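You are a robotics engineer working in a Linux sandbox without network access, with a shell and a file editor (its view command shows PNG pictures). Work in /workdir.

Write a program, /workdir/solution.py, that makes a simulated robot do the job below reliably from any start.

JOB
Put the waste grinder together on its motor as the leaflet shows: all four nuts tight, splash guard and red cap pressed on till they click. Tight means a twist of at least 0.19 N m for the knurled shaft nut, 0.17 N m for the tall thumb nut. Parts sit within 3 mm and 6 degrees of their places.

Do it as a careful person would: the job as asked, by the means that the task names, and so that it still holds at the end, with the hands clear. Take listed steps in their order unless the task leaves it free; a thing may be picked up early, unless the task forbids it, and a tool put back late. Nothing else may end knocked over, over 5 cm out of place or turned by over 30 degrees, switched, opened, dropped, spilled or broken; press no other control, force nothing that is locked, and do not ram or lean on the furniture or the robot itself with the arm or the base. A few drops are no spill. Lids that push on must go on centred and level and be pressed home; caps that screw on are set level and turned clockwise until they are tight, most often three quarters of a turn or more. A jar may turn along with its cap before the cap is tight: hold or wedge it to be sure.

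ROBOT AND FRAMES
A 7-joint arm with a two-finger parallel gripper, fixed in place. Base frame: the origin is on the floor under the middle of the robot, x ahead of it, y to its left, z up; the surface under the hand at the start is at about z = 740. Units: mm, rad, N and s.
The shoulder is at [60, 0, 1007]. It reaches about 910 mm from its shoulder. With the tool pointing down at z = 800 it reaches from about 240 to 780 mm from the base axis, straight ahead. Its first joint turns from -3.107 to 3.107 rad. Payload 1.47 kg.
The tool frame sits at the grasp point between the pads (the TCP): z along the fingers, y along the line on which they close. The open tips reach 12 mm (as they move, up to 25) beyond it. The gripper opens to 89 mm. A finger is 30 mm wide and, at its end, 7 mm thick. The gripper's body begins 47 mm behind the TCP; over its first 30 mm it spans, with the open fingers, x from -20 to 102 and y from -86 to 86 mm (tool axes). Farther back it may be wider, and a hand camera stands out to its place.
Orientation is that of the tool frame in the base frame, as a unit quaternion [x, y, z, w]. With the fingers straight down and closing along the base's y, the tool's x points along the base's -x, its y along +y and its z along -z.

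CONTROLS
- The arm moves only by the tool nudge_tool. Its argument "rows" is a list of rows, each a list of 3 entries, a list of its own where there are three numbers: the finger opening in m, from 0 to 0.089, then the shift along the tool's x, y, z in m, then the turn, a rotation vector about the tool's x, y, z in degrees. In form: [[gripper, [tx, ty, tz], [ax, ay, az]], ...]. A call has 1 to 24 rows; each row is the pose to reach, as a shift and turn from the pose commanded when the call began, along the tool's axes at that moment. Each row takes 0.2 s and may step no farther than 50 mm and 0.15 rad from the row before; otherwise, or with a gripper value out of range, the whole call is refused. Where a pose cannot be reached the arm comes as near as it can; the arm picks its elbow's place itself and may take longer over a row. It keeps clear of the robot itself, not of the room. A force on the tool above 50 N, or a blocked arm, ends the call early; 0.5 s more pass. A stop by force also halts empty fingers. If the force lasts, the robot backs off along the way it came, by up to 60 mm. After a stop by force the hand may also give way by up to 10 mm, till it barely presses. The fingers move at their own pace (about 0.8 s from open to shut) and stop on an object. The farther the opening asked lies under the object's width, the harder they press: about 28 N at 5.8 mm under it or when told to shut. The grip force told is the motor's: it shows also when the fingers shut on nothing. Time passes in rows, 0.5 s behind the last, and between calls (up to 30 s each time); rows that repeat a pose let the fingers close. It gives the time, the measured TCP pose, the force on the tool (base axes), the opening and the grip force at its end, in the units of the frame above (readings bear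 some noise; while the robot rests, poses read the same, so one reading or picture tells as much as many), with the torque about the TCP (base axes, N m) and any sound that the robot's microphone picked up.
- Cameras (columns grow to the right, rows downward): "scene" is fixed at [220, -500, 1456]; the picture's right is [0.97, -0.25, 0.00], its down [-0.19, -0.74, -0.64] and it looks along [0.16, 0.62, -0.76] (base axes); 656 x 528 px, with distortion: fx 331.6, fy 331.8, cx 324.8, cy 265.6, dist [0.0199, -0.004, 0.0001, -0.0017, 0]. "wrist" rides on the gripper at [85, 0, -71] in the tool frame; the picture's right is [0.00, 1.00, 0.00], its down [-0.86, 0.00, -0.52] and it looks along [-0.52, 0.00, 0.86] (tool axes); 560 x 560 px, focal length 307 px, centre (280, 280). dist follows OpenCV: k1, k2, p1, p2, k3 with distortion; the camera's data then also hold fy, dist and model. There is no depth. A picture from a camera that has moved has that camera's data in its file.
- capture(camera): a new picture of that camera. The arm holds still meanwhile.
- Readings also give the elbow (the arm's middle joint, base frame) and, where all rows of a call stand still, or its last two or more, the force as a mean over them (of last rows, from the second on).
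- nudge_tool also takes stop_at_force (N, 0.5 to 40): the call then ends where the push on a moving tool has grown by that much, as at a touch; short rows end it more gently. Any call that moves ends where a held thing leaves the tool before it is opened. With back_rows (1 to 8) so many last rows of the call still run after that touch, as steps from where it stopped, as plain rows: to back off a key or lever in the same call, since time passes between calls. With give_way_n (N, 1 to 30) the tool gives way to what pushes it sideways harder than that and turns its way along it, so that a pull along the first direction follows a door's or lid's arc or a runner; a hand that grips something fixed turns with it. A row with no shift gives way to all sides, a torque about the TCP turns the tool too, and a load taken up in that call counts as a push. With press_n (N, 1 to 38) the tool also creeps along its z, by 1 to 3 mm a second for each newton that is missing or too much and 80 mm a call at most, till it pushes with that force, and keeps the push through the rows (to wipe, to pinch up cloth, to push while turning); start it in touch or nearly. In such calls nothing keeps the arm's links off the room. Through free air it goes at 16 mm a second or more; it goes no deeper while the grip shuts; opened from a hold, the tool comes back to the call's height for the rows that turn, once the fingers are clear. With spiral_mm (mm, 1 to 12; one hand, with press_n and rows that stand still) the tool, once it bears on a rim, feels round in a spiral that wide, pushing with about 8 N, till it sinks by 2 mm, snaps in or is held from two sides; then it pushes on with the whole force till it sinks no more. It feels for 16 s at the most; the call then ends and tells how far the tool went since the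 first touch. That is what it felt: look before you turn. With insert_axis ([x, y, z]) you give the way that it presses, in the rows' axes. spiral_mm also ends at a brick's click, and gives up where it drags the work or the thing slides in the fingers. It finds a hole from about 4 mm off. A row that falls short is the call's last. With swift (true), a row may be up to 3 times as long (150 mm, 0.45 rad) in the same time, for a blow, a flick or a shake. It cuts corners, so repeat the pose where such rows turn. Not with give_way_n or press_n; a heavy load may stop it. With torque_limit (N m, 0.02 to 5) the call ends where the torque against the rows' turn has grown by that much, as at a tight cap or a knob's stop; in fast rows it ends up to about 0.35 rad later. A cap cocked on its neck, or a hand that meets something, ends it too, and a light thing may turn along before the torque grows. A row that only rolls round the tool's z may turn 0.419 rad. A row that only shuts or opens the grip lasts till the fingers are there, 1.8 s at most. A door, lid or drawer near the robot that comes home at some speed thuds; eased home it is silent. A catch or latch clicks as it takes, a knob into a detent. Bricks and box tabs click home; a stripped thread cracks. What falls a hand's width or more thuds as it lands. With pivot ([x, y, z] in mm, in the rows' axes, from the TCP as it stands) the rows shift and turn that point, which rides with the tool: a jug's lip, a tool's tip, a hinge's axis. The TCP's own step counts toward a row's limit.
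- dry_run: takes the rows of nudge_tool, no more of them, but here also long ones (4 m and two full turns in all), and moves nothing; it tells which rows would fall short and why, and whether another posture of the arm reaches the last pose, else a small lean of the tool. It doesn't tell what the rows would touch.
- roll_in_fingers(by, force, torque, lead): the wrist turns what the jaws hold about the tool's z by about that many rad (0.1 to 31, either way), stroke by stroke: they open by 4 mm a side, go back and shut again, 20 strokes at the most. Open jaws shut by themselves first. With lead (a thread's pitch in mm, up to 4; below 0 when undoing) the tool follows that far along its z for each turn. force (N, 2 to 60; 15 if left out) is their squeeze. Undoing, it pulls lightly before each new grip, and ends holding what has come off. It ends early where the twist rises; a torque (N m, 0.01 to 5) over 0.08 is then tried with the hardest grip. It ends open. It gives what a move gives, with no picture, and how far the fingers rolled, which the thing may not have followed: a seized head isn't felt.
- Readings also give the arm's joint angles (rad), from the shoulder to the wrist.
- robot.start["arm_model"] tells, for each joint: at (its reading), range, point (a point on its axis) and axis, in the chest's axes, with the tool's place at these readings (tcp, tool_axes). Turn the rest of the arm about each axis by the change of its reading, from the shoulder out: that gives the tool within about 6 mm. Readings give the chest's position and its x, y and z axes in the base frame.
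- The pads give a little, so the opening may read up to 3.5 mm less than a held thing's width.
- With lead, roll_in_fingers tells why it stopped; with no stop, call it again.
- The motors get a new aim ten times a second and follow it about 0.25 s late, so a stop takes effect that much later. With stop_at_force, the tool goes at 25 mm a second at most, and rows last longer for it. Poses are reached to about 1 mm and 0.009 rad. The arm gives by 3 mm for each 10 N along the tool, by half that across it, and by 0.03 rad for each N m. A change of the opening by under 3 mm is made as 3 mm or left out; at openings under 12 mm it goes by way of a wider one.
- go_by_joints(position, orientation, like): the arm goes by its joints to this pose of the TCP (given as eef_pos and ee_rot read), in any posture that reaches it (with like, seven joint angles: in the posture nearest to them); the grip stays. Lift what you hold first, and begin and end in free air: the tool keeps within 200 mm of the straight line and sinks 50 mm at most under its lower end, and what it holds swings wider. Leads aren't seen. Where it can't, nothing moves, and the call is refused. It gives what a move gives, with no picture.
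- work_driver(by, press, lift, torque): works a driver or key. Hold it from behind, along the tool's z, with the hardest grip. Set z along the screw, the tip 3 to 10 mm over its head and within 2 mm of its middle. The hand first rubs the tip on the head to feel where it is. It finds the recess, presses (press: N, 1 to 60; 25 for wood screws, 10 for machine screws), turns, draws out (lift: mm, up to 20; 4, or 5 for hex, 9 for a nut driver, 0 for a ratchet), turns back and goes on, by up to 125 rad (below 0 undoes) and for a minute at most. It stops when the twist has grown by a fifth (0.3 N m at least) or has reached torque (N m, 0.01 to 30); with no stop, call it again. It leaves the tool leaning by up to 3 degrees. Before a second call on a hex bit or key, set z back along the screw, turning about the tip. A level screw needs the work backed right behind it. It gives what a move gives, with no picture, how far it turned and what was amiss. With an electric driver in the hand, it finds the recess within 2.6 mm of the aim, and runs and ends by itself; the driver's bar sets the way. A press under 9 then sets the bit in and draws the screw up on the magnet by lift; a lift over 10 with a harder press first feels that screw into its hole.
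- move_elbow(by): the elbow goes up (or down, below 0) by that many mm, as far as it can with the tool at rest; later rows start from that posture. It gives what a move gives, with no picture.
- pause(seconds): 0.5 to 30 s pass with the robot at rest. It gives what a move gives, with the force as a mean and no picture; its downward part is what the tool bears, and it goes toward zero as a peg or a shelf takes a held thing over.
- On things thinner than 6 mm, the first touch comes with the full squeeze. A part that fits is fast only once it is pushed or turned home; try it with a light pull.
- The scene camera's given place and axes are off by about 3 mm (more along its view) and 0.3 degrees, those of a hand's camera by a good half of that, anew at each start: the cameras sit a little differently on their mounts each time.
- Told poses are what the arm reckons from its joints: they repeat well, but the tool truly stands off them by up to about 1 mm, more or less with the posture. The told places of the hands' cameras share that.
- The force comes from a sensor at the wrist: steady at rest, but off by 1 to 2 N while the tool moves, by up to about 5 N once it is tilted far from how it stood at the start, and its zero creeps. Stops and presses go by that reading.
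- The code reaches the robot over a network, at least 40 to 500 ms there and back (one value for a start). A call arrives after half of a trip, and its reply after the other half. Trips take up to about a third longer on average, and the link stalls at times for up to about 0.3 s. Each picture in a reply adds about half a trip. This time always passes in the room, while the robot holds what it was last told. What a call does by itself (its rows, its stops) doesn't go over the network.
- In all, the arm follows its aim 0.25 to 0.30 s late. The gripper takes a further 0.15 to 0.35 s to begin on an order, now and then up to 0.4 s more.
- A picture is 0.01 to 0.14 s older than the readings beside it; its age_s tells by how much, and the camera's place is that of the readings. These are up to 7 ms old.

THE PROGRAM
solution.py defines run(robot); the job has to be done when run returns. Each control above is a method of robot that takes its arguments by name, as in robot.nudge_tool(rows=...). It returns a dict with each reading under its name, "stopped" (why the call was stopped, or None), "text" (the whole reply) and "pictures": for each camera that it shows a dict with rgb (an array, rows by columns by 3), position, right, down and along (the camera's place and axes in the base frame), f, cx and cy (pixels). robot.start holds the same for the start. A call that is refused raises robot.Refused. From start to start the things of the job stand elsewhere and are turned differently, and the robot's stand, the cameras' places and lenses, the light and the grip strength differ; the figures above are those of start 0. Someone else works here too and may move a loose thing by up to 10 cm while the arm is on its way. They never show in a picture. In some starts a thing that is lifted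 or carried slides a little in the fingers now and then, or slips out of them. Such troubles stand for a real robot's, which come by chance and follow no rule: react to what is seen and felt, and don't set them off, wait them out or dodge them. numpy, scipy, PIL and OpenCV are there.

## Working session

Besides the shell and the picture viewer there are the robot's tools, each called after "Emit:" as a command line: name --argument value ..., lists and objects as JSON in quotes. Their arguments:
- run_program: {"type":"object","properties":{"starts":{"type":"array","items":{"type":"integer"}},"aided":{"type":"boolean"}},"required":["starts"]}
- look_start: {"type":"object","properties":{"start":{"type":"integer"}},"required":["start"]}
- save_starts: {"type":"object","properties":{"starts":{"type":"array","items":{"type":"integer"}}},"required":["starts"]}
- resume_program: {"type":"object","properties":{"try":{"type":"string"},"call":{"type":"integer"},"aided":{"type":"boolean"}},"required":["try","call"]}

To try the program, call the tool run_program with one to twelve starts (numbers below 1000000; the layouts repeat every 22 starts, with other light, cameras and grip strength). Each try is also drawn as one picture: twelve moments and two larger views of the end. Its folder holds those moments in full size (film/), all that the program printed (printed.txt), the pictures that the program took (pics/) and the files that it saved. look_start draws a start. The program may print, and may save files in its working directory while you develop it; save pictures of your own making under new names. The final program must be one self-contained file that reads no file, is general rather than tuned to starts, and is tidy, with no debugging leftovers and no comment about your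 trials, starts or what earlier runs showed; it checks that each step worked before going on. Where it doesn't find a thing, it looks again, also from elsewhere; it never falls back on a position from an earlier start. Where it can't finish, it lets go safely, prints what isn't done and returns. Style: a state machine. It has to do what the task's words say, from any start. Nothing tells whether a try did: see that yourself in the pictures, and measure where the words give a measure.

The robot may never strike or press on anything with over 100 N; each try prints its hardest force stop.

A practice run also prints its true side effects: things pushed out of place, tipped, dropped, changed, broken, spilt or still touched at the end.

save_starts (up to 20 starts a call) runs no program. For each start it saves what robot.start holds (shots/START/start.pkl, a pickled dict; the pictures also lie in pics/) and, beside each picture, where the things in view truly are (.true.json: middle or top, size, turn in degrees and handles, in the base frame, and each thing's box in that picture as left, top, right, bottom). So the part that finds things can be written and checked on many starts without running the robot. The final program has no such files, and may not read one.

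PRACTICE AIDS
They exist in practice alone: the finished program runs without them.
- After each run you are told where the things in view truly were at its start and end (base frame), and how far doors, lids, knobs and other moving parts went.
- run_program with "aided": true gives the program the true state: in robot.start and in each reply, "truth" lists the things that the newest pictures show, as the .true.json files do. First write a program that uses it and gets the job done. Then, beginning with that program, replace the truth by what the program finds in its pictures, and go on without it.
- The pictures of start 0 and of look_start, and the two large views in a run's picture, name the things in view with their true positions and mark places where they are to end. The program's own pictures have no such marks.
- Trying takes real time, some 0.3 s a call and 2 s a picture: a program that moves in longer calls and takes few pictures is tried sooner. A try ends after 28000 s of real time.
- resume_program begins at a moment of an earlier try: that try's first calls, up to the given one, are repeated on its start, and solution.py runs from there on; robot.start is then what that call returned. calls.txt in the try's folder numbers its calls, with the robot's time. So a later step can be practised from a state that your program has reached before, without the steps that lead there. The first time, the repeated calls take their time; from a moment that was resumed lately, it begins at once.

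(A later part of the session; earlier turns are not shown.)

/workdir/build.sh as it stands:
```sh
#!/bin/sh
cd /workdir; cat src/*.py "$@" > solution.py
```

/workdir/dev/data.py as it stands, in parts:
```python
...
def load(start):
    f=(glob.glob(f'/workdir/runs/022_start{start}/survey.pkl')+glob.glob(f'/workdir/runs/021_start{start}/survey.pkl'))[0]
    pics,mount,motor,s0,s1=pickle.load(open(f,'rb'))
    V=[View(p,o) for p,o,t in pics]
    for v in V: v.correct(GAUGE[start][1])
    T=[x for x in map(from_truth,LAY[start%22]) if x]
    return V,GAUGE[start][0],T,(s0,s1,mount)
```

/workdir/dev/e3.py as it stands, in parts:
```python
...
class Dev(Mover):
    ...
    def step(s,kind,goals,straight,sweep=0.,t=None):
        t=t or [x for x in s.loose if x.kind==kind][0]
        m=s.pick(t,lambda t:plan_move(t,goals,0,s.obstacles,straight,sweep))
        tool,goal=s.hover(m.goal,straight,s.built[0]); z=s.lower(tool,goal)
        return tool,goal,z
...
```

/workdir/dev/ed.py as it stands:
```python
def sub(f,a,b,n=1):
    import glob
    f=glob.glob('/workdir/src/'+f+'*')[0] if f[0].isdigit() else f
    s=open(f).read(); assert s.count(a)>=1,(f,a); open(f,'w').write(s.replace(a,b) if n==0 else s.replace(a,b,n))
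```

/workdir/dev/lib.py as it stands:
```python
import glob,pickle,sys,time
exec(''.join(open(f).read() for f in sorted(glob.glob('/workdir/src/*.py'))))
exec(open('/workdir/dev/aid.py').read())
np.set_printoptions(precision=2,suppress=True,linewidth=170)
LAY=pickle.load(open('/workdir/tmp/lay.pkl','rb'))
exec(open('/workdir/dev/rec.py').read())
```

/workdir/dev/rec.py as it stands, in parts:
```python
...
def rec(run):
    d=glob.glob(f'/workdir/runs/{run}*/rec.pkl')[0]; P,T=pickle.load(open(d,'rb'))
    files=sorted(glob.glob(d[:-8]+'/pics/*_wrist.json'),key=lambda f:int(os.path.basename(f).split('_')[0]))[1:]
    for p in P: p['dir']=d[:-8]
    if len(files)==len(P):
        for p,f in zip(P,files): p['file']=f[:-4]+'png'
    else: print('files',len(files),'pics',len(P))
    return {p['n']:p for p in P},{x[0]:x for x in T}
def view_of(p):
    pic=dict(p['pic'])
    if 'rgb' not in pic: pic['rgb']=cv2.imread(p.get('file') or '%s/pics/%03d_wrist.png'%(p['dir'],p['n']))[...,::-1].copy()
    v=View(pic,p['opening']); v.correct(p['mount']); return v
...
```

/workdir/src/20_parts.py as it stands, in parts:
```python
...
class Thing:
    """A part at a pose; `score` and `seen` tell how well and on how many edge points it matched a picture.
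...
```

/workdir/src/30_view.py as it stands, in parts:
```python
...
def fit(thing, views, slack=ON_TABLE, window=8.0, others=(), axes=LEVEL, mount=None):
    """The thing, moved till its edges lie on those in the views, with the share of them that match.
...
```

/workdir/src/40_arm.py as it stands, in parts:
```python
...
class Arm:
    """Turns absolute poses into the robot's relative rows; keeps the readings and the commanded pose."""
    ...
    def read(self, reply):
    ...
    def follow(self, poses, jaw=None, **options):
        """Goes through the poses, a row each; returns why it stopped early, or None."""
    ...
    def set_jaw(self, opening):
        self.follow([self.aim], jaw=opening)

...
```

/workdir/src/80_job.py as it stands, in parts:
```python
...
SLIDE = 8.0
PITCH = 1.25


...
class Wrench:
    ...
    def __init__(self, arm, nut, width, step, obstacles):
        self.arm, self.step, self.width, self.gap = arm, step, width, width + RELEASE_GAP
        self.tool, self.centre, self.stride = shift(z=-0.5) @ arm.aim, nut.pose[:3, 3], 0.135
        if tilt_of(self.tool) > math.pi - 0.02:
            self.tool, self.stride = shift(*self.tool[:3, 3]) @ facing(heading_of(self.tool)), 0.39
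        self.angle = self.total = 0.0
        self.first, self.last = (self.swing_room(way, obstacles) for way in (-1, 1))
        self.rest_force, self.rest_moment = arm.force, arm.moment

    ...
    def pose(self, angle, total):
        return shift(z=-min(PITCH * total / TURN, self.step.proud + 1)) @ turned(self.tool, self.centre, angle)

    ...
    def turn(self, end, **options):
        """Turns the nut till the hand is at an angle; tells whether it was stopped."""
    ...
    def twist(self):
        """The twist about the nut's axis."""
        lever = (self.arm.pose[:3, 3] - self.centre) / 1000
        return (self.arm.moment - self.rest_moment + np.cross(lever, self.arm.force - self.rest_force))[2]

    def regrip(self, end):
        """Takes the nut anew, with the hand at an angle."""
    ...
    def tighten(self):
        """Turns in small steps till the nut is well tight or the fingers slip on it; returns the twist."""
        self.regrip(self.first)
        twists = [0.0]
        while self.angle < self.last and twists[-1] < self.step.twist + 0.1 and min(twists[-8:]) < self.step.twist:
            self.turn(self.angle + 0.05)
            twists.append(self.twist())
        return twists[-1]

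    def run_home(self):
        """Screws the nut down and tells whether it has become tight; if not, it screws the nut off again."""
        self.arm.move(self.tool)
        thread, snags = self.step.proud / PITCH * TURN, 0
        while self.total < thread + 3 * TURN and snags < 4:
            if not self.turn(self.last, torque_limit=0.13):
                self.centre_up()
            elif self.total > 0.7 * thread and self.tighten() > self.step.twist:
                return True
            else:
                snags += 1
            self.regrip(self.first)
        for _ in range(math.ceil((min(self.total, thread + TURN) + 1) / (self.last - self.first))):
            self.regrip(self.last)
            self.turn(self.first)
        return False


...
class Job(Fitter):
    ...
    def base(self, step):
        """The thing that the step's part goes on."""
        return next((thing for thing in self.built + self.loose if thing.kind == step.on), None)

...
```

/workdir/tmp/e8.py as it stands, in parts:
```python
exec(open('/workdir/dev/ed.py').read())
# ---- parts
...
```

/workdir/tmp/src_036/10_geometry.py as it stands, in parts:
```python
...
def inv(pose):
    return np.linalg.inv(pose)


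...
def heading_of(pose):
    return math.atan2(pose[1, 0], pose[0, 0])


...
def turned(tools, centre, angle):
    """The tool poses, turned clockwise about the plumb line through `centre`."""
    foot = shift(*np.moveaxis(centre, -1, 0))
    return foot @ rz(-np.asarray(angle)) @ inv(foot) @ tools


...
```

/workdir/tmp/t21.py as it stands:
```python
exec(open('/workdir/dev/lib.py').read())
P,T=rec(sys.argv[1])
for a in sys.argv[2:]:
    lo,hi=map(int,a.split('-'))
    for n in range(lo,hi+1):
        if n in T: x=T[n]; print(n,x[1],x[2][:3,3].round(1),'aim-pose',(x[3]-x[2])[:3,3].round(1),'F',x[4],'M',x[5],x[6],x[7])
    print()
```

```bash
cd /workdir && grep -n 'torque grew\|tighten' runs/037_start138/log.txt runs/036_start130/log.txt | cut -c1-200; sed -n '500,512p' runs/037_start138/calls.txt | cut -c1-200; python3 tmp/t21.py 037_start138 500-507; grep -n 'plan ' runs/036_start130/log.txt | sed -n 7,10p
```

```text
runs/037_start138/log.txt:40:      > 214 stopped in row 5: the torque grew by the amount asked; 
runs/037_start138/log.txt:41:     tighten 0.31 turns 6.08 range -1.4 1.4 Mz [-0.01  0.01  0.16  0.15  0.15  0.09  0.16  0.22  0.19  0.26  0.28  0.26  0.3 ] F [-0.7 -0.1 -0.2] maxF 3
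runs/037_start138/log.txt:70:      > 375 stopped in row 6: the torque grew by the amount asked; 
runs/037_start138/log.txt:71:     tighten 0.30 turns 6.09 range -1.4 1.4 Mz [-0.01 -0.03  0.09  0.09  0.13  0.16  0.25  0.22  0.29] F [-0.4  0.  -0.1] maxF 3
runs/037_start138/log.txt:84:      > 488 stopped in row 6: the torque grew by the amount asked; 
runs/037_start138/log.txt:85:     tighten 0.25 turns 6.13 range -1.4 1.4 Mz [0.   0.04 0.09 0.09 0.14 0.15 0.16 0.22 0.2  0.21 0.18 0.18 0.19 0.21 0.25] F [ 0.5 -3.9  2.1] maxF 4
runs/037_start138/log.txt:103:      > 614 stopped in row 6: the torque grew by the amount asked; 
runs/037_start138/log.txt:104:     tighten 0.34 turns 6.09 range -1.4 1.4 Mz [ 0.   -0.02  0.1   0.11  0.13  0.22  0.22  0.21  0.26  0.34] F [-0.2 -0.8  0.2] maxF 3
runs/036_start130/log.txt:50:      > 263 stopped in row 5: the torque grew by the amount asked; 
runs/036_start130/log.txt:51:     tighten 0.29 turns 6.11 range -1.4 1.4 Mz [-0.02 -0.02  0.1   0.1   0.12  0.15  0.14  0.14  0.18  0.11  0.1   0.17  0.21  0.25  0.27] F [ 1.6 -2.7  0.4] maxF 4
runs/036_start130/log.txt:79:      > 459 stopped in row 14: the torque grew by the amount asked; 
runs/036_start130/log.txt:80:     tighten 0.33 turns 6.14 range -1.4 1.4 Mz [-0.02 -0.01  0.11  0.14  0.17  0.2   0.18  0.15  0.17  0.21  0.2   0.31] F [2.2 0.3 0. ] maxF 6
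runs/036_start130/log.txt:93:      > 624 stopped in row 3: the torque grew by the amount asked; 
runs/036_start130/log.txt:94:     tighten 0.29 turns 6.14 range -0.8 0.7 Mz [-0.01 -0.01  0.07  0.09  0.11  0.13  0.17  0.2   0.22  0.18  0.17  0.22  0.28] F [ 0.6 -0.7  0.4] maxF 6
runs/036_start130/log.txt:113:      > 747 stopped in row 6: the torque grew by the amount asked; 
runs/036_start130/log.txt:114:     tighten 0.28 turns 6.11 range -1.4 1.4 Mz [-0.02  0.    0.23  0.25  0.24  0.23  0.2   0.2   0.11  0.17  0.2   0.26] F [-0.4  3.6  0.5] maxF 7
500 834.5 s nudge_tool
501 835.3 s nudge_tool
502 836.1 s nudge_tool
503 837.0 s nudge_tool
504 837.8 s nudge_tool
505 839.4 s nudge_tool
506 840.5 s nudge_tool
507 842.4 s nudge_tool
508 845.0 s go_by_joints
509 847.5 s nudge_tool
510 847.6 s capture
511 848.5 s nudge_tool
512 850.3 s nudge_tool
500 834.5 [565.  127.2 928.1] aim-pose [ 0.4 -0.2 -0.2] F [-0.7 -3.4  3.4] M [0.02 0.04 0.18] 24.8 28.1
501 835.3 [564.6 127.3 928. ] aim-pose [ 0.8 -0.4 -0.1] F [-1.3 -3.1  4.2] M [0.05 0.   0.18] 24.8 27.6
502 836.1 [564.9 127.3 928. ] aim-pose [ 0.5 -0.4 -0.1] F [-0.8 -3.5  3.5] M [0.03 0.01 0.19] 24.8 28.3
503 837.0 [565.  127.  927.9] aim-pose [ 0.3 -0.1 -0. ] F [-0.8 -3.4  3.8] M [-0.02  0.04  0.21] 24.4 28.2
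504 837.8 [564.9 127.1 927.9] aim-pose [ 0.4 -0.2 -0.1] F [ 0.5 -3.9  2.1] M [0.04 0.   0.25] 24.8 27.9
505 839.4 [565.  127.6 927.3] aim-pose [ 0.2 -0.7  0.5] F [ 0.1 -0.7  0.1] M [0.09 0.02 0.  ] 34.4 0.1
506 840.5 [564.9 128.  962.4] aim-pose [  0.3  -1.1 -34.6] F [ 0.  -0.5  0.2] M [0.08 0.01 0.01] 34.4 0.1
507 842.4 [564.6 127.5 991. ] aim-pose [  0.6  -0.6 -28.2] F [-0.1 -0.7  0.3] M [ 0.09 -0.01 -0.01] 34.4 0.1

45: 188 plan     == shaft nut -> motor cost 4.6 lean 0 j7 -0.3   
52: 282 plan     == ring -> motor cost 5.6 lean 0 j7 -0.3   
58: 304 plan     == hopper -> motor cost 2.3 lean 0 j7 0.1   
64: 324 plan     == thumb nut -> holder cost 7.7 lean 23 j7 -2.3   (7s)
```

```bash
cd /workdir && python3 tmp/t21.py 036_start130 278-281 && cat > dev/x6.py <<'E'

# ---- dev: how tight is the nut as it was left?
def run(robot):
    arm=Arm(robot); arm.jaw=35; base=arm.pose; centre=base[:3,3]; L=open('log.txt','w')
    def yaw():
        T=robot.capture(camera='wrist').get('truth') or []
        n=[t for t in T if 'nut' in t['name'] and 'holder' not in t['name']]
        n=min(n,key=lambda t:np.hypot(*(np.array(t['centre'][:2])-centre[:2]))) if n else {}
        return n.get('yaw'),[t['yaw'] for t in T if 'plate' in t['name'] or 'motor' in t['name']]
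    def go(a,**o): return arm.follow([turned(base,centre,a)],**o)
    def note(*a): print(*a,file=L,flush=True)
    note('left',yaw()); arm.set_jaw(0); note('shut',arm.moment[2],yaw())
    for k,a in enumerate(np.arange(1,21)*-0.025):
        go(a); note('ccw %.0f'%math.degrees(a),arm.moment[2],*(yaw() if k%2 else ()))
    for k,a in enumerate(-0.5+np.arange(1,55)*0.03):
        go(a); note('cw %.0f'%math.degrees(a),arm.moment[2],*(yaw() if k%3==2 else ()))
    for limit in (0.2,0.3,0.4):
        arm.set_jaw(35); arm.follow([turned(base,centre,b) for b in np.linspace(a,0,6)]); arm.set_jaw(0); y=yaw()
        s=arm.follow([turned(base,centre,b) for b in np.linspace(0,1,21)[1:]],torque_limit=limit); a=-heading_of(arm.pose@inv(base))
        note('limit',limit,'%.0f'%math.degrees(a),str(s)[:50],arm.moment[2],y,yaw())
    arm.set_jaw(35); note('end',yaw())
E
./build.sh dev/x6.py
```

```text
278 495.4 [419.5 419.6 906.2] aim-pose [ 0.5 -0.1  0.1] F [ 1.7 -2.9  0.4] M [-0.1   0.02  0.25] 25.2 27.9
279 496.3 [419.5 419.5 906.2] aim-pose [ 0.5 -0.   0.1] F [ 1.6 -2.7  0.4] M [-0.19  0.01  0.27] 25.2 28.0
280 497.5 [419.1 420.4 906.5] aim-pose [ 0.8 -1.  -0.2] F [0.2 0.3 0.2] M [-0.03  0.04  0.  ] 35.1 0.1
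281 498.6 [419.  420.4 941.4] aim-pose [  0.9  -1.  -35.1] F [ 0.1  0.2 -0.1] M [-0.03  0.03 -0.01] 35.1 0.0
```

Emit:
resume_program --try "036_start130" --call 280 --aided true

```text
start 130: the program ran to its end; ended at 588 s after 125 calls; force stops 0; side effects: none; picture: runs/038_start130/film.png
truly, at the start (base frame, mm): shaft seal middle [197.0, 417.0, 744.0], turned -123.0 degrees; shaft spacer middle [336.0, 209.0, 745.0], turned 9.0 degrees; spinning plate middle [576.0, 160.0, 748.0], turned -48.0 degrees; swivel lug middle [307.0, 389.0, 746.0], turned 36.0 degrees; swivel lug middle [348.0, 340.0, 746.0], turned -46.0 degrees; grind ring middle [685.0, 299.0, 760.0], turned -35.0 degrees; grinder hopper middle [314.0, 611.0, 781.0], turned -45.0 degrees; knurled shaft nut middle [224.0, 486.0, 748.0], turned 10.0 degrees; tall thumb nut middle [278.0, 327.0, 751.0], turned 161.0 degrees; tall thumb nut middle [546.0, 293.0, 751.0], turned -52.0 degrees; tall thumb nut middle [473.0, 227.0, 751.0], turned 170.0 degrees; splash guard middle [122.0, 531.0, 748.0], turned 102.0 degrees; inlet cap middle [406.0, 280.0, 749.0], turned 96.0 degrees; grinder motor middle [430.0, 430.0, 814.0], turned -45.0 degrees
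truly, at the end (base frame, mm): spinning plate middle [419.0, 420.0, 870.0], turned -58.0 degrees; swivel lug middle [399.0, 451.0, 870.0], turned 127.0 degrees; swivel lug middle [439.0, 389.0, 870.0], turned -58.0 degrees; grind ring middle [685.0, 299.0, 760.0], turned -35.0 degrees; grinder hopper middle [314.0, 611.0, 781.0], turned -45.0 degrees; knurled shaft nut middle [419.0, 420.0, 886.0], turned 28.0 degrees; tall thumb nut middle [278.0, 327.0, 751.0], turned 161.0 degrees; tall thumb nut middle [546.0, 293.0, 751.0], turned -52.0 degrees; tall thumb nut middle [473.0, 227.0, 751.0], turned 170.0 degrees; splash guard middle [122.0, 531.0, 748.0], turned 102.0 degrees; inlet cap middle [406.0, 280.0, 749.0], turned 96.0 degrees; grinder motor middle [430.0, 430.0, 814.0], turned -45.0 degrees; leaflet middle [593.0, 671.0, 873.0], turned -39.0 degrees; nut holder middle [462.0, 144.0, 751.0], turned -45.0 degrees; resin cartridge middle [769.0, 182.0, 795.0], turned -45.0 degrees; inlet elbow middle [690.0, 96.0, 755.0], turned -45.0 degrees
```

```bash
cd /workdir; cat runs/038_start130/log.txt | paste - - | column -t -s$'\t' | cut -c1-200
```

```text
bash: column: command not found
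```

```bash
cd /workdir && cat runs/038_start130/log.txt | paste -d'|' - - - | cut -c1-220
```

```text
left (42.0, [-48.0, -45.0])|shut 0.02 (42.0, [-48.0, -45.0])|ccw -1 -0.17
ccw -3 -0.31 43.0 [-48.0, -45.0]|ccw -4 -0.23|ccw -6 -0.26 45.0 [-47.0, -45.0]
ccw -7 -0.11|ccw -9 -0.25 48.0 [-46.0, -45.0]|ccw -10 -0.17
ccw -11 -0.15 51.0 [-45.0, -45.0]|ccw -13 -0.11|ccw -14 -0.11 53.0 [-44.0, -45.0]
ccw -16 -0.13|ccw -17 -0.14 56.0 [-43.0, -45.0]|ccw -19 -0.05
ccw -20 -0.12 59.0 [-42.0, -45.0]|ccw -21 -0.09|ccw -23 -0.08 62.0 [-41.0, -45.0]
ccw -24 -0.08|ccw -26 -0.06 65.0 [-41.0, -45.0]|ccw -27 -0.06
ccw -29 -0.04 68.0 [-40.0, -45.0]|cw -27 0.02|cw -25 0.04
cw -23 0.05 63.0 [-41.0, -45.0]|cw -22 0.06|cw -20 0.05
cw -18 0.05 58.0 [-42.0, -45.0]|cw -17 0.09|cw -15 0.14
cw -13 0.12 53.0 [-43.0, -45.0]|cw -11 0.16|cw -10 0.15
cw -8 0.21 48.0 [-45.0, -45.0]|cw -6 0.13|cw -5 0.19
cw -3 0.16 44.0 [-46.0, -45.0]|cw -1 0.21|cw 1 0.28
cw 2 0.28 41.0 [-48.0, -45.0]|cw 4 0.34|cw 6 0.32
cw 7 0.37 38.0 [-49.0, -45.0]|cw 9 0.3|cw 11 0.26
cw 13 0.34 36.0 [-51.0, -45.0]|cw 14 0.31|cw 16 0.24
cw 18 0.29 35.0 [-52.0, -45.0]|cw 19 0.24|cw 21 0.25
cw 23 0.19 34.0 [-52.0, -45.0]|cw 25 0.19|cw 26 0.18
cw 28 0.15 33.0 [-53.0, -45.0]|cw 30 0.16|cw 32 0.11
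cw 33 0.06 33.0 [-53.0, -45.0]|cw 35 0.18|cw 37 0.22
cw 38 0.3 32.0 [-54.0, -45.0]|cw 40 0.28|cw 42 0.3
cw 44 0.39 31.0 [-55.0, -45.0]|cw 45 0.32|cw 47 0.36
cw 49 0.26 30.0 [-56.0, -45.0]|cw 50 0.27|cw 52 0.2
cw 54 0.28 29.0 [-57.0, -45.0]|cw 56 0.25|cw 57 0.21
cw 59 0.24 28.0 [-57.0, -45.0]|cw 61 0.25|cw 62 0.21
cw 64 0.19 28.0 [-58.0, -45.0]|limit 0.2 2 stopped in row 2: the torque grew by the amount as -0.32 (28.0, [-58.0, -45.0]) (28.0, [-58.0, -45.0])|limit 0.3 13 stopped in row 6: the torque grew by the amount as -0.21 (28.
limit 0.4 15 stopped in row 7: the torque grew by the amount as -0.19 (28.0, [-57.0, -45.0]) (28.0, [-58.0, -45.0])|end (28.0, [-58.0, -45.0])|
```

Emit:
resume_program --try "037_start138" --call 505 --aided true

```text
start 138: the program ran to its end; ended at 926 s after 125 calls; force stops 0; side effects: none; picture: runs/039_start138/film.png
truly, at the start (base frame, mm): shaft seal middle [560.0, -83.0, 744.0], turned -76.0 degrees; shaft spacer middle [755.0, 69.0, 745.0], turned -79.0 degrees; spinning plate middle [529.0, -201.0, 748.0], turned 72.0 degrees; swivel lug middle [410.0, 4.0, 746.0], turned -16.0 degrees; swivel lug middle [426.0, -277.0, 746.0], turned 151.0 degrees; grind ring middle [709.0, -227.0, 760.0], turned -18.0 degrees; grinder hopper middle [664.0, 261.0, 781.0], turned -86.0 degrees; knurled shaft nut middle [395.0, 63.0, 748.0], turned 68.0 degrees; tall thumb nut middle [495.0, 32.0, 750.0], turned 154.0 degrees; tall thumb nut middle [461.0, 163.0, 751.0], turned 144.0 degrees; tall thumb nut middle [382.0, -181.0, 750.0], turned -58.0 degrees; splash guard middle [477.0, 308.0, 748.0], turned 75.0 degrees; inlet cap middle [412.0, 143.0, 749.0], turned -6.0 degrees; nut holder middle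 [430.0, -175.0, 751.0], turned -90.0 degrees; grinder motor middle [607.0, 50.0, 814.0], turned -90.0 degrees
truly, at the end (base frame, mm): spinning plate middle [593.0, 50.0, 870.0], turned 87.0 degrees; swivel lug middle [595.0, 87.0, 870.0], turned 87.0 degrees; swivel lug middle [591.0, 12.0, 870.0], turned -93.0 degrees; grind ring middle [594.0, 50.0, 863.0], turned 57.0 degrees; grinder hopper middle [601.0, 50.0, 896.0], turned -90.0 degrees; knurled shaft nut middle [593.0, 50.0, 886.0], turned 125.0 degrees; tall thumb nut middle [495.0, 32.0, 750.0], turned 154.0 degrees; tall thumb nut middle [675.0, 50.0, 888.0], turned -17.0 degrees; tall thumb nut middle [565.0, 127.0, 888.0], turned -77.0 degrees; splash guard middle [477.0, 308.0, 748.0], turned 75.0 degrees; inlet cap middle [412.0, 143.0, 749.0], turned -6.0 degrees; grinder motor middle [607.0, 50.0, 814.0], turned -90.0 degrees; leaflet middle [915.0, 7.0, 873.0], turned -87.0 degrees; nut holder middle [430.0, -175.0, 751.0], turned -89.0 degrees
```

```bash
cd /workdir; cat runs/039_start138/log.txt | sed 's/\[[^]]*\]//g;s/stopped in row/row/' | paste -d'|' - - - - | cut -c1-260
```

```text
left (-65.0, )|shut -0.03 (-65.0, )|ccw -1 -0.18|ccw -3 -0.19 -65.0 
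ccw -4 -0.17|ccw -6 -0.14 -63.0 |ccw -7 -0.19|ccw -9 -0.14 -60.0 
ccw -10 -0.11|ccw -11 -0.13 -57.0 |ccw -13 -0.13|ccw -14 -0.09 -54.0 
ccw -16 -0.09|ccw -17 -0.06 -51.0 |ccw -19 -0.08|ccw -20 -0.08 -48.0 
ccw -21 -0.04|ccw -23 -0.03 -45.0 |ccw -24 -0.05|ccw -26 -0.03 -43.0 
ccw -27 -0.04|ccw -29 -0.02 -39.0 |cw -27 0.04|cw -25 0.06
cw -23 0.09 -44.0 |cw -22 0.07|cw -20 0.09|cw -18 0.13 -49.0 
cw -17 0.11|cw -15 0.12|cw -13 0.12 -55.0 |cw -11 0.14
cw -10 0.15|cw -8 0.22 -60.0 |cw -6 0.24|cw -5 0.23
cw -3 0.22 -63.0 |cw -1 0.27|cw 1 0.32|cw 2 0.37 -66.0 
cw 4 0.3|cw 6 0.32|cw 7 0.34 -69.0 |cw 9 0.28
cw 11 0.26|cw 13 0.28 -70.0 |cw 14 0.24|cw 16 0.24
cw 18 0.22 -71.0 |cw 19 0.22|cw 21 0.16|cw 23 0.19 -71.0 
cw 25 0.2|cw 26 0.23|cw 28 0.26 -71.0 |cw 30 0.3
cw 32 0.31|cw 33 0.33 -72.0 |cw 35 0.3|cw 37 0.26
cw 38 0.27 -73.0 |cw 40 0.24|cw 42 0.24|cw 44 0.21 -73.0 
cw 45 0.19|cw 47 0.18|cw 49 0.2 -74.0 |cw 50 0.23
cw 52 0.29|cw 54 0.27 -74.0 |cw 56 0.31|cw 57 0.36
cw 59 0.25 -75.0 |cw 61 0.28|cw 62 0.29|cw 64 0.28 -76.0 
limit 0.2 7 row 3: the torque grew by the amount as -0.19 (-76.0, ) (-76.0, )|limit 0.3 9 row 4: the torque grew by the amount as -0.19 (-75.0, ) (-76.0, )|limit 0.4 57 None 0.29 (-76.0, ) (-77.0, )|end (-77.0, )
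```

```bash
cd /workdir && cat dev/rec.py && python3 - <<'E'
exec(open('dev/ed.py').read())
sub('80','''        """Turns in small steps till the nut is well tight or the fingers slip on it; returns the twist."""
        self.regrip(self.first)
        twists = [0.0]
        while self.angle < self.last and twists[-1] < self.step.twist + 0.1 and min(twists[-8:]) < self.step.twist:
            self.turn(self.angle + 0.05)
            twists.append(self.twist())
        return twists[-1]
''','''        """Turns in small steps; tells whether the nut has become well tight, or is tight and the fingers slip on it."""
        self.regrip(self.first)
        while self.angle < self.last:
            self.turn(self.angle + 0.05)
            self.slips += self.twist() > self.step.twist
            if self.twist() > WELL_TIGHT or self.slips > 10:
                return True
        return False
''')
sub('80','''        self.angle = self.total = 0.0
''','''        self.angle, self.total, self.slips = 0.0, 0.0, 0
''')
sub('80','''self.tighten() > self.step.twist:''','''self.tighten():''')
sub('80','''PITCH = 1.25
''','''PITCH, WELL_TIGHT = 1.25, 0.3
''')
E
cat > tmp/w2.py <<'E'
# hopper fit in align pictures of thumb nuts / guard / cap
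exec(open('/workdir/dev/lib.py').read())
for d in sorted(glob.glob('runs/03[67]_*')):
    P,T=pickle.load(open(d+'/rec.pkl','rb')); o=[]
    for p in P:
        if p['state']=='align' and p['target'][0]=='thumb nut' and p['target'][3]=='motor':
            v=view_of(p); th=[Thing(k,q) for k,q,w in p['things']]; held=Thing(p['held'][0],p['tool']@p['held'][1]); r=[]
            for kind in('motor','hopper'):
                b=[t for t in th if t.kind==kind][0]; others=[t for t in th if t is not b]+[held]
                s=max([fit(b,[v],(3,3,0.03,1e-4,1e-4,0.04),w,others) for w in(4,10,20)],key=lambda e:e.score)
                g=p['target'][2]; e=(inv(g)@s.pose@inv(b.pose)@g)[:2,3]
                r.append('%d/%d[%.1f %.1f]'%(100*s.score,s.seen,*e)+(' %.1f'%math.degrees(heading_of(inv(b.pose)@s.pose)) if kind=='hopper' else ''))
            o.append(' '.join(r))
    print(d[-3:],' | '.join(o),flush=True)
E
python3 tmp/w2.py
```

```text
import json,os
def rec(run):
    d=glob.glob(f'/workdir/runs/{run}*/rec.pkl')[0]; P,T=pickle.load(open(d,'rb'))
    files=sorted(glob.glob(d[:-8]+'/pics/*_wrist.json'),key=lambda f:int(os.path.basename(f).split('_')[0]))[1:]
    for p in P: p['dir']=d[:-8]
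    if len(files)==len(P):
        for p,f in zip(P,files): p['file']=f[:-4]+'png'
    else: print('files',len(files),'pics',len(P))
    return {p['n']:p for p in P},{x[0]:x for x in T}
def view_of(p):
    pic=dict(p['pic'])
    if 'rgb' not in pic: pic['rgb']=cv2.imread(p.get('file') or '%s/pics/%03d_wrist.png'%(p['dir'],p['n']))[...,::-1].copy()
    v=View(pic,p['opening']); v.correct(p['mount']); return v
def things_of(p): return [Thing(k,P) for k,P,w in p['things']]Traceback (most recent call last):
  File "/workdir/tmp/w2.py", line 7, in <module>
    v=view_of(p); th=[Thing(k,q) for k,q,w in p['things']]; held=Thing(p['held'][0],p['tool']@p['held'][1]); r=[]
  File "<string>", line 12, in view_of
KeyError: 'dir'
```

```bash
cd /workdir && cat build.sh && wc -l src/*
```

```text
#!/bin/sh
cd /workdir; cat src/*.py "$@" > solution.py
  201 src/10_geometry.py
  119 src/20_parts.py
  184 src/30_view.py
  255 src/35_find.py
  203 src/40_arm.py
  223 src/50_plan.py
  103 src/60_hand.py
  194 src/70_look.py
  454 src/80_job.py
 1936 total
```

```bash
cd /workdir && cat src/80*
```

```text
# ---------------------------------------------------------------- handling a part

NEAR = 35.0
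SPIRALS = [3, 5]
SLIDE = 8.0
PITCH, WELL_TIGHT = 1.25, 0.3


class Fitter(Looker):
    """Takes parts, and seats, screws and presses them."""

    def __init__(self, robot):
        super().__init__(robot)
        self.move = None

    def holding(self):
        return self.arm.squeeze > 2 and -self.move.hold.play < self.arm.opening - self.move.hold.width < 3

    def check_hold(self):
        if not self.holding():
            raise Trouble(f"the {self.move.thing.kind} is not in the fingers")

    def tool_for(self, pose):
        return pose @ inv(self.held.pose)

    def height_over(self, pose):
        return self.carried().pose[2, 3] - pose[2, 3]

    def feel_in(self, width):
        """Presses the part down and feels round with it; tells whether it has sunk or is held from two sides."""
        down = -self.arm.aim[2, :3]
        end = self.arm.follow([self.arm.aim] * 2, press_n=12, spiral_mm=width, insert_axis=down.tolist())
        self.check_hold()
        self.arm.rise(1)
        return "two sides" in str(end)

    def lower(self, touch, spirals, leeway=2.2):
        """Lowers the part till it bears at a pose, feeling round where it is held up; tells whether it got there.

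        It may bear up to `leeway` early, as it does when it has slid in the fingers; more, once it is felt to be in.
        """
        rest = self.arm.force[2]
        for _ in range(7):
            before = self.height_over(touch)
            room = lowest(self.arm.aim, hand_balls(self.arm.opening)) - TABLE - 1
            met = self.arm.rise(-min(before + 5, room), stop_at_force=5) or self.arm.force[2] > rest + 2
            self.check_hold()
            stuck = before - self.height_over(touch) < 1
            if self.height_over(touch) < (leeway if stuck else 2.2):
                return bool(met) or room < before + 2
            if stuck:
                if not spirals:
                    break
                leeway, spirals = SLIDE if self.feel_in(spirals[0]) else leeway, spirals[1:]
        return False

    def press(self):
        """Pushes down harder and harder; tells whether the part has clicked."""
        start, clicks, rest = self.arm.aim, self.arm.clicks, self.arm.force[2]
        for depth in np.arange(2, 44, 2):
            blocked = "force" in str(self.arm.follow([shift(z=-depth) @ start]))
            if blocked or self.arm.clicks > clicks or self.arm.force[2] - rest > 35:
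                break
        self.arm.move(shift(z=self.arm.pose[2, 3] - start[2, 3]) @ start)
        return self.arm.clicks > clicks

    def let_go(self):
        """Opens the fingers and rises off the part."""
        self.arm.set_jaw(self.move.hold.width + RELEASE_GAP)
        self.held = None
        self.climb(self.arm.aim, 0, NEAR)


class Wrench:
    """Turns a held nut about its axis, stroke by stroke, and follows it down its thread."""

    def __init__(self, arm, nut, width, step, obstacles):
        self.arm, self.step, self.width, self.gap = arm, step, width, width + RELEASE_GAP
        self.tool, self.centre, self.stride = shift(z=-0.5) @ arm.aim, nut.pose[:3, 3], 0.135
        if tilt_of(self.tool) > math.pi - 0.02:
            self.tool, self.stride = shift(*self.tool[:3, 3]) @ facing(heading_of(self.tool)), 0.39
        self.angle, self.total, self.slips = 0.0, 0.0, 0
        self.first, self.last = (self.swing_room(way, obstacles) for way in (-1, 1))
        self.rest_force, self.rest_moment = arm.force, arm.moment

    def swing_room(self, way, obstacles):
        """How far the hand can turn one way round the nut."""
        angles = way * np.linspace(0, 1.35, 11)
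        tools = shift(z=[[0], [-self.step.proud]]) @ turned(self.tool, self.centre, angles)
        joints, _, good = posture(tools)
        good &= (np.abs(joints[..., 6]) < 2.95) & (np.abs(joints - joints[:, :1]).max(-1) < 2)
        good &= clearances(tools, joints, hand_balls(self.gap), obstacles).min(-1) > 0.5
        return angles[max(np.argmin(np.r_[good.all(0), False]) - 1, 2)]

    def pose(self, angle, total):
        return shift(z=-min(PITCH * total / TURN, self.step.proud + 1)) @ turned(self.tool, self.centre, angle)

    def angles_to(self, end):
        return np.linspace(self.angle, end, 1 + math.ceil(abs(end - self.angle) / self.stride + 1e-6))[1:]

    def turn(self, end, **options):
        """Turns the nut till the hand is at an angle; tells whether it was stopped."""
        poses = [self.pose(angle, self.total + angle - self.angle) for angle in self.angles_to(end)]
        stopped = self.arm.follow(poses, **options)
        if stopped:
            end = -heading_of(self.arm.pose @ inv(self.tool))
        self.angle, self.total = end, self.total + end - self.angle
        return bool(stopped)

    def centre_up(self):
        """Shifts the axis of turning toward where the nut pulls the hand."""
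        pull = (self.arm.pose - self.arm.aim)[:3, 3] + 0.15 * (self.arm.force - self.rest_force)
        step = np.clip(0.5 * pull, -1.5, 1.5) * [1, 1, 0]
        self.centre, self.tool = self.centre + step, shift(*step) @ self.tool

    def twist(self):
        """The twist about the nut's axis."""
        lever = (self.arm.pose[:3, 3] - self.centre) / 1000
        return (self.arm.moment - self.rest_moment + np.cross(lever, self.arm.force - self.rest_force))[2]

    def regrip(self, end):
        """Takes the nut anew, with the hand at an angle."""
        self.arm.follow([self.pose(self.angle, self.total)], jaw=self.gap)
        self.arm.follow([self.pose(angle, self.total) for angle in self.angles_to(end)])
        self.angle, self.rest_force, self.rest_moment = end, self.arm.force, self.arm.moment
        self.arm.set_jaw(0)
        if abs(self.arm.opening - self.width) > 4:
            raise Trouble(f"the {self.step.kind} has come off")
        self.centre_up()

    def tighten(self):
        """Turns in small steps; tells whether the nut has become well tight, or is tight and the fingers slip on it."""
        self.regrip(self.first)
        while self.angle < self.last:
            self.turn(self.angle + 0.05)
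            self.slips += self.twist() > self.step.twist
            if self.twist() > WELL_TIGHT or self.slips > 10:
                return True
        return False

    def run_home(self):
        """Screws the nut down and tells whether it has become tight; if not, it screws the nut off again."""
        self.arm.move(self.tool)
        thread, snags = self.step.proud / PITCH * TURN, 0
        while self.total < thread + 3 * TURN and snags < 4:
            if not self.turn(self.last, torque_limit=0.13):
                self.centre_up()
            elif self.total > 0.7 * thread and self.tighten():
                return True
            else:
                snags += 1
            self.regrip(self.first)
        for _ in range(math.ceil((min(self.total, thread + TURN) + 1) / (self.last - self.first))):
            self.regrip(self.last)
            self.turn(self.first)
        return False


# ---------------------------------------------------------------- the job

PATIENCE = 30


class Job(Fitter):
    """The state machine: each state returns the next one."""

    def __init__(self, robot):
        super().__init__(robot)
        self.todo, self.tries, self.mishaps = list(LEAFLET), 0, []
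        self.located = self.surveyed = False

    def run(self):
        state = self.find_motor
        while state:
            try:
                state = state()
            except (Trouble, self.arm.robot.Refused) as trouble:
                print(f"Trouble: {trouble}")
                self.tries += 1
                state = self.recover if self.tries <= PATIENCE else self.give_up

    def base(self, step):
        """The thing that the step's part goes on."""
        return next((thing for thing in self.built + self.loose if thing.kind == step.on), None)

    def find_motor(self):
        self.lift()
        home = self.draw_in()
        for turn in (0, 0.5, -0.25):
            if self.spot_motor(turned(home, SHOULDER, turn)) and self.measure_motor():
                if self.bench is None:
                    self.bench, self.room = self.motor.pose, [Thing("room", self.motor.pose)]
                self.located = True
                return self.survey
        raise Trouble("the motor is not to be seen")

    def survey(self):
        views = []
        for _ in range(2):
            views += self.look_round()
            if not self.follow_motor(views):
                self.located = False
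                raise Trouble("the motor is not where it was")
            if len(self.room) == 1:
                leaflet = find_leaflet(views, self.bench)
                self.room += [leaflet, Thing("easel", leaflet.pose)]
            self.refresh(views, (self.bench @ shift(30, -30))[:3, 3], 440)
            if not any(map(self.lacking, STOCK)):
                break
        self.surveyed = True
        return self.plan

    def plan(self):
        if not self.todo:
            return self.finish
        self.tries += 1
        if self.tries > PATIENCE:
            return self.give_up
        if not self.surveyed and any(map(self.lacking, STOCK)):
            return self.survey
        if any(thing.doubtful for thing in self.loose):
            return self.examine
        step = self.todo[0]
        things = [thing for thing in self.loose if thing.kind == step.kind]
        upright = [thing for thing in things if not thing.lying and not thing.inverted]
        self.move = (cheapest(self.way_aside(thing) for thing in self.loose if thing.leaning)
                     or cheapest(self.way_to(thing, step) for thing in upright)
                     or cheapest(self.way_to(thing, STAND_UP) for thing in things if thing.reclining)
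                     or cheapest(map(self.way_aside, things))
                     or cheapest(self.way_aside(other) for thing in things for other in self.crowding(thing)))
        if not self.move:
            self.loose, self.mishaps = [thing for thing in self.loose if thing not in things], []
            raise Trouble(f"no way to take the {step.kind}" if things else f"no {step.kind} is to be seen")
        return self.size_up if self.move.step is STAND_UP else self.approach

    def way_to(self, thing, step):
        """A move to one of the step's seats that is free."""
        base, others = self.base(step), self.others(thing)
        seats = [seat for seat in (base.pose @ step.seats if base else ())
                 if all(apart(seat, other.pose) > 8 for other in others if other.kind == thing.kind)]
        if step.twist and seats and apart(seats[0], thing.pose) < 8:
            seats = [min(seats, key=lambda seat: abs(heading_of(inv(seat) @ thing.pose)))]
        return plan_move(thing, step, np.array(seats), others, self.mishaps) if seats else None

    def way_aside(self, thing, without=None):
        """A move to a roomy place on the table, where the part can be taken as its step needs."""
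        step = next(step for step in self.todo if step.kind == thing.kind)
        base = self.base(step) or self.motor
        heading = outward(thing.pose[:3, 3]) + math.pi if thing.kind in ROUND else heading_of(base.pose @ step.seats[0])
        others = [other for other in self.others(thing) if other is not without]
        goals, extras = free_places(thing, self.bench, others, heading)
        return plan_move(thing, Step(thing.kind, "table", goals, 20), goals, others, self.mishaps, extras)

    def crowding(self, thing):
        """The parts but for which the thing could be taken, or else those right beside it."""
        gaps = {other: other.distance(thing.skin).min() for other in self.loose
                if other is not thing and other.kind != "holder"}
        return ([other for other in gaps if gaps[other] < 80 and self.way_aside(thing, other)]
                or [other for other in gaps if gaps[other] < 25])

    def examine(self):
        """Finds out which way up a small part has landed."""
        thing = next(thing for thing in self.loose if thing.doubtful)
        views = self.look_closely(thing)
        self.loose.remove(thing)
        seen = fit_rest(thing, views, self.obstacles) if views else replace(thing, doubtful=False)
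        self.loose += [seen] * (seen.score > GONE + 0.12)
        self.surveyed = False
        return self.plan

    def size_up(self):
        """Measures the holder from above, since the hand won't see it well with a nut held upright."""
        holder = self.base(STAND_UP)
        tool = drawn_in(shift(*holder.pose[:2, 3], TABLE + 110) @ facing(outward(holder.pose[:3, 3])))
        self.climb(tool, self.arrive(tool, 0), 0)
        self.move.goal = self.follow_base(holder, self.arm.picture()) @ self.move.goal
        return self.approach

    def approach(self):
        move, arm = self.move, self.arm
        arm.set_jaw(move.hold.width + move.hold.gap)
        height = self.arrive(move.tool, NEAR, move.hold.slant)
        views = [arm.picture()]
        self.surveyed = False
        if not self.refresh(views, move.thing.bounds[0], 160):
            return self.plan
        if self.climb(move.tool, height, NEAR, stop_at_force=8):
            raise Trouble(f"something is in the way over the {move.thing.kind}")
        views.append(arm.picture())
        seen = refit(move.thing, views if move.thing.lying else views[-1:], self.others(move.thing), 8)
        if seen.score < GONE or np.linalg.norm(seen.bounds[0] - move.thing.bounds[0]) > 12:
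            self.loose.remove(move.thing)
            return self.plan
        off, move.tool = moved_by(move.thing, seen), seen.pose @ inv(move.thing.pose) @ move.tool
        move.thing.pose = seen.pose
        return self.grip if off < 5 else self.plan

    def grip(self):
        move, arm = self.move, self.arm
        self.climb(move.tool, NEAR, 15, stop_at_force=6) or arm.move(move.tool, stop_at_force=6)
        if arm.pose[2, 3] > move.tool[2, 3] + 2:
            raise Trouble(f"the fingers met something by the {move.thing.kind}")
        arm.set_jaw(move.hold.shut)
        self.check_hold()
        self.loose.remove(move.thing)
        pose = inv(arm.pose) @ move.thing.pose
        pose[1, 3] = (inv(move.tool) @ move.thing.pose)[1, 3]
        self.held = Thing(move.thing.kind, pose)
        self.strays = [Thing(move.thing.kind, shift(z=move.step.proud) @ move.goal)] * (move.step.on != "table")
        self.handled.add(move.thing.kind)
        if move.step.twist and apart(move.thing.pose, move.goal) < 8:
            return self.screw
        mounted = np.linalg.norm((move.goal - move.thing.pose)[:3, 3]) < 3
        return self.swivel if mounted and move.thing.kind in ("plate", "lug") else self.carry

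    def swivel(self):
        """Turns a part that sits askew on its pin or shaft."""
        part, goal = self.carried(), self.move.goal
        self.arm.move(turned(self.arm.aim, part.pose[:3, 3], wrap(part.heading - heading_of(goal))))
        return self.release

    def carry(self):
        move, arm = self.move, self.arm
        tool = self.tool_for(move.goal)
        height = self.convey(tool, move.step.drop)
        self.check_hold()
        if self.climb(tool, height, move.step.drop, stop_at_force=8):
            raise Trouble(f"the {move.thing.kind} met something on its way down")
        return self.align

    def align(self):
        move, arm = self.move, self.arm
        if self.base(move.step):
            move.goal = self.follow_base(self.base(move.step), arm.picture()) @ move.goal
        arm.move(shift(z=move.step.drop) @ self.tool_for(move.goal))
        self.check_hold()
        return self.seat

    def seat(self):
        step, clicks = self.move.step, self.arm.clicks
        spirals = [] if step.on == "table" else SPIRALS
        seated = self.lower(shift(z=step.proud) @ self.move.goal, spirals, 2.2 if step.twist else 6.5)
        if step.clicks and self.arm.clicks > clicks:
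            return self.release
        if step.kind == "shaft nut" and self.height_over(self.move.goal) < step.proud - 3.5:
            self.held, self.move.thing = self.held.upended(), self.move.thing.upended()
            raise Trouble("the shaft nut slides over its thread, so it is upside down")
        if spirals and not seated:
            raise Trouble(f"the {step.kind} does not go onto its seat")
        return self.screw if step.twist else self.push if step.clicks else self.release

    def screw(self):
        move = self.move
        slid = self.height_over(move.goal) - move.step.proud
        if slid > 2.2:
            self.arm.set_jaw(move.hold.width + RELEASE_GAP)
            self.arm.rise(-slid)
            self.arm.set_jaw(0)
            self.check_hold()
        if not Wrench(self.arm, self.carried(), move.hold.width, move.step, self.obstacles).run_home():
            raise Trouble(f"the {move.thing.kind} does not get tight")
        return self.release

    def push(self):
        move, arm = self.move, self.arm
        if move.hold.aside:
            self.let_go()
            lid = Thing(move.thing.kind, move.goal)
            tools = grips(lid, GUARD_PRESS, circle(24), [0], LEANS)
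            tool = tools[effort(tools, GUARD_PRESS.width, self.obstacles, 15).argmin()]
            arm.set_jaw(GUARD_PRESS.width)
            self.climb(tool, self.arrive(tool, 15), 10)
            arm.move(shift(z=-3) @ tool, stop_at_force=5)
        if not self.press():
            raise Trouble(f"the {move.thing.kind} does not click")
        return self.release

    def release(self):
        if self.held:
            self.let_go()
        else:
            self.arm.rise(NEAR)
        if self.move.thing.overturned:
            self.loose.append(Thing(self.move.thing.kind, self.move.goal, doubtful=True).settled())
            self.move = None
            return self.plan
        return self.tick_off if self.move.step.twist or self.move.step.clicks else self.check

    def check(self):
        """Looks at a part that was left to rest; if it is askew or beside its seat, it will be set again."""
        part = Thing(self.move.thing.kind, self.move.goal)
        seen = self.inspect(part)
        if seen.score < GONE:
            raise Trouble(f"the {part.kind} is not where it was put")
        turn, off = abs(wrap(seen.heading - part.heading)), apart(seen.pose, part.pose)
        askew = part.kind not in ROUND and (turn > 0.045 or off > 4)
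        if self.move.step is self.todo[0] and not (askew and self.tries < PATIENCE / 2):
            return self.tick_off
        self.loose.append(seen)
        self.move, self.strays = None, []
        return self.plan

    def tick_off(self):
        self.built.append(Thing(self.todo.pop(0).kind, self.move.goal))
        self.move, self.strays, self.mishaps, self.tries = None, [], [], 0
        return self.plan

    def recover(self):
        if self.held and self.holding():
            self.mishaps.append(self.tool_for(self.move.goal))
            self.put_back()
        elif self.move:
            self.mishaps.append(self.move.tool)
        self.held = self.move = None
        if self.arm.squeeze > 2:
            self.arm.set_jaw(self.arm.opening + RELEASE_GAP)
        return self.survey if self.located else self.find_motor

    def put_back(self):
        """Sets the held part down where it was taken; a nut that has caught on its thread stays there."""
        thing = self.move.thing
        if self.move.step.twist and (apart(thing.pose, self.move.goal) < 8 or self.arm.rise(12, stop_at_force=8)):
            self.let_go()
            return
        tool = self.tool_for(thing.pose)
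        self.climb(tool, self.arrive(tool, 20, self.move.hold.slant), 20, stop_at_force=8)
        self.arm.move(shift(z=3) @ tool, stop_at_force=5)
        self.lower(thing.pose, SPIRALS if thing.skin[:, 2].min() > TABLE + 5 else [])
        self.let_go()
        self.loose.append(thing)

    def give_up(self):
        for way in (self.recover, self.set_down, self.lift):
            try:
                way()
            except (Trouble, self.arm.robot.Refused) as trouble:
                print(f"Trouble: {trouble}")
        print("Not done: " + ", ".join(step.kind for step in self.todo))

    def set_down(self):
        """Lets a part that is still held down onto whatever is under it."""
        if self.held:
            self.arm.rise(TABLE - self.carried().skin[:, 2].min() - 3, stop_at_force=4)
            self.let_go()

    def finish(self):
        self.lift()
        print("The grinder is together.")


def run(robot):
    Job(robot).run()
```

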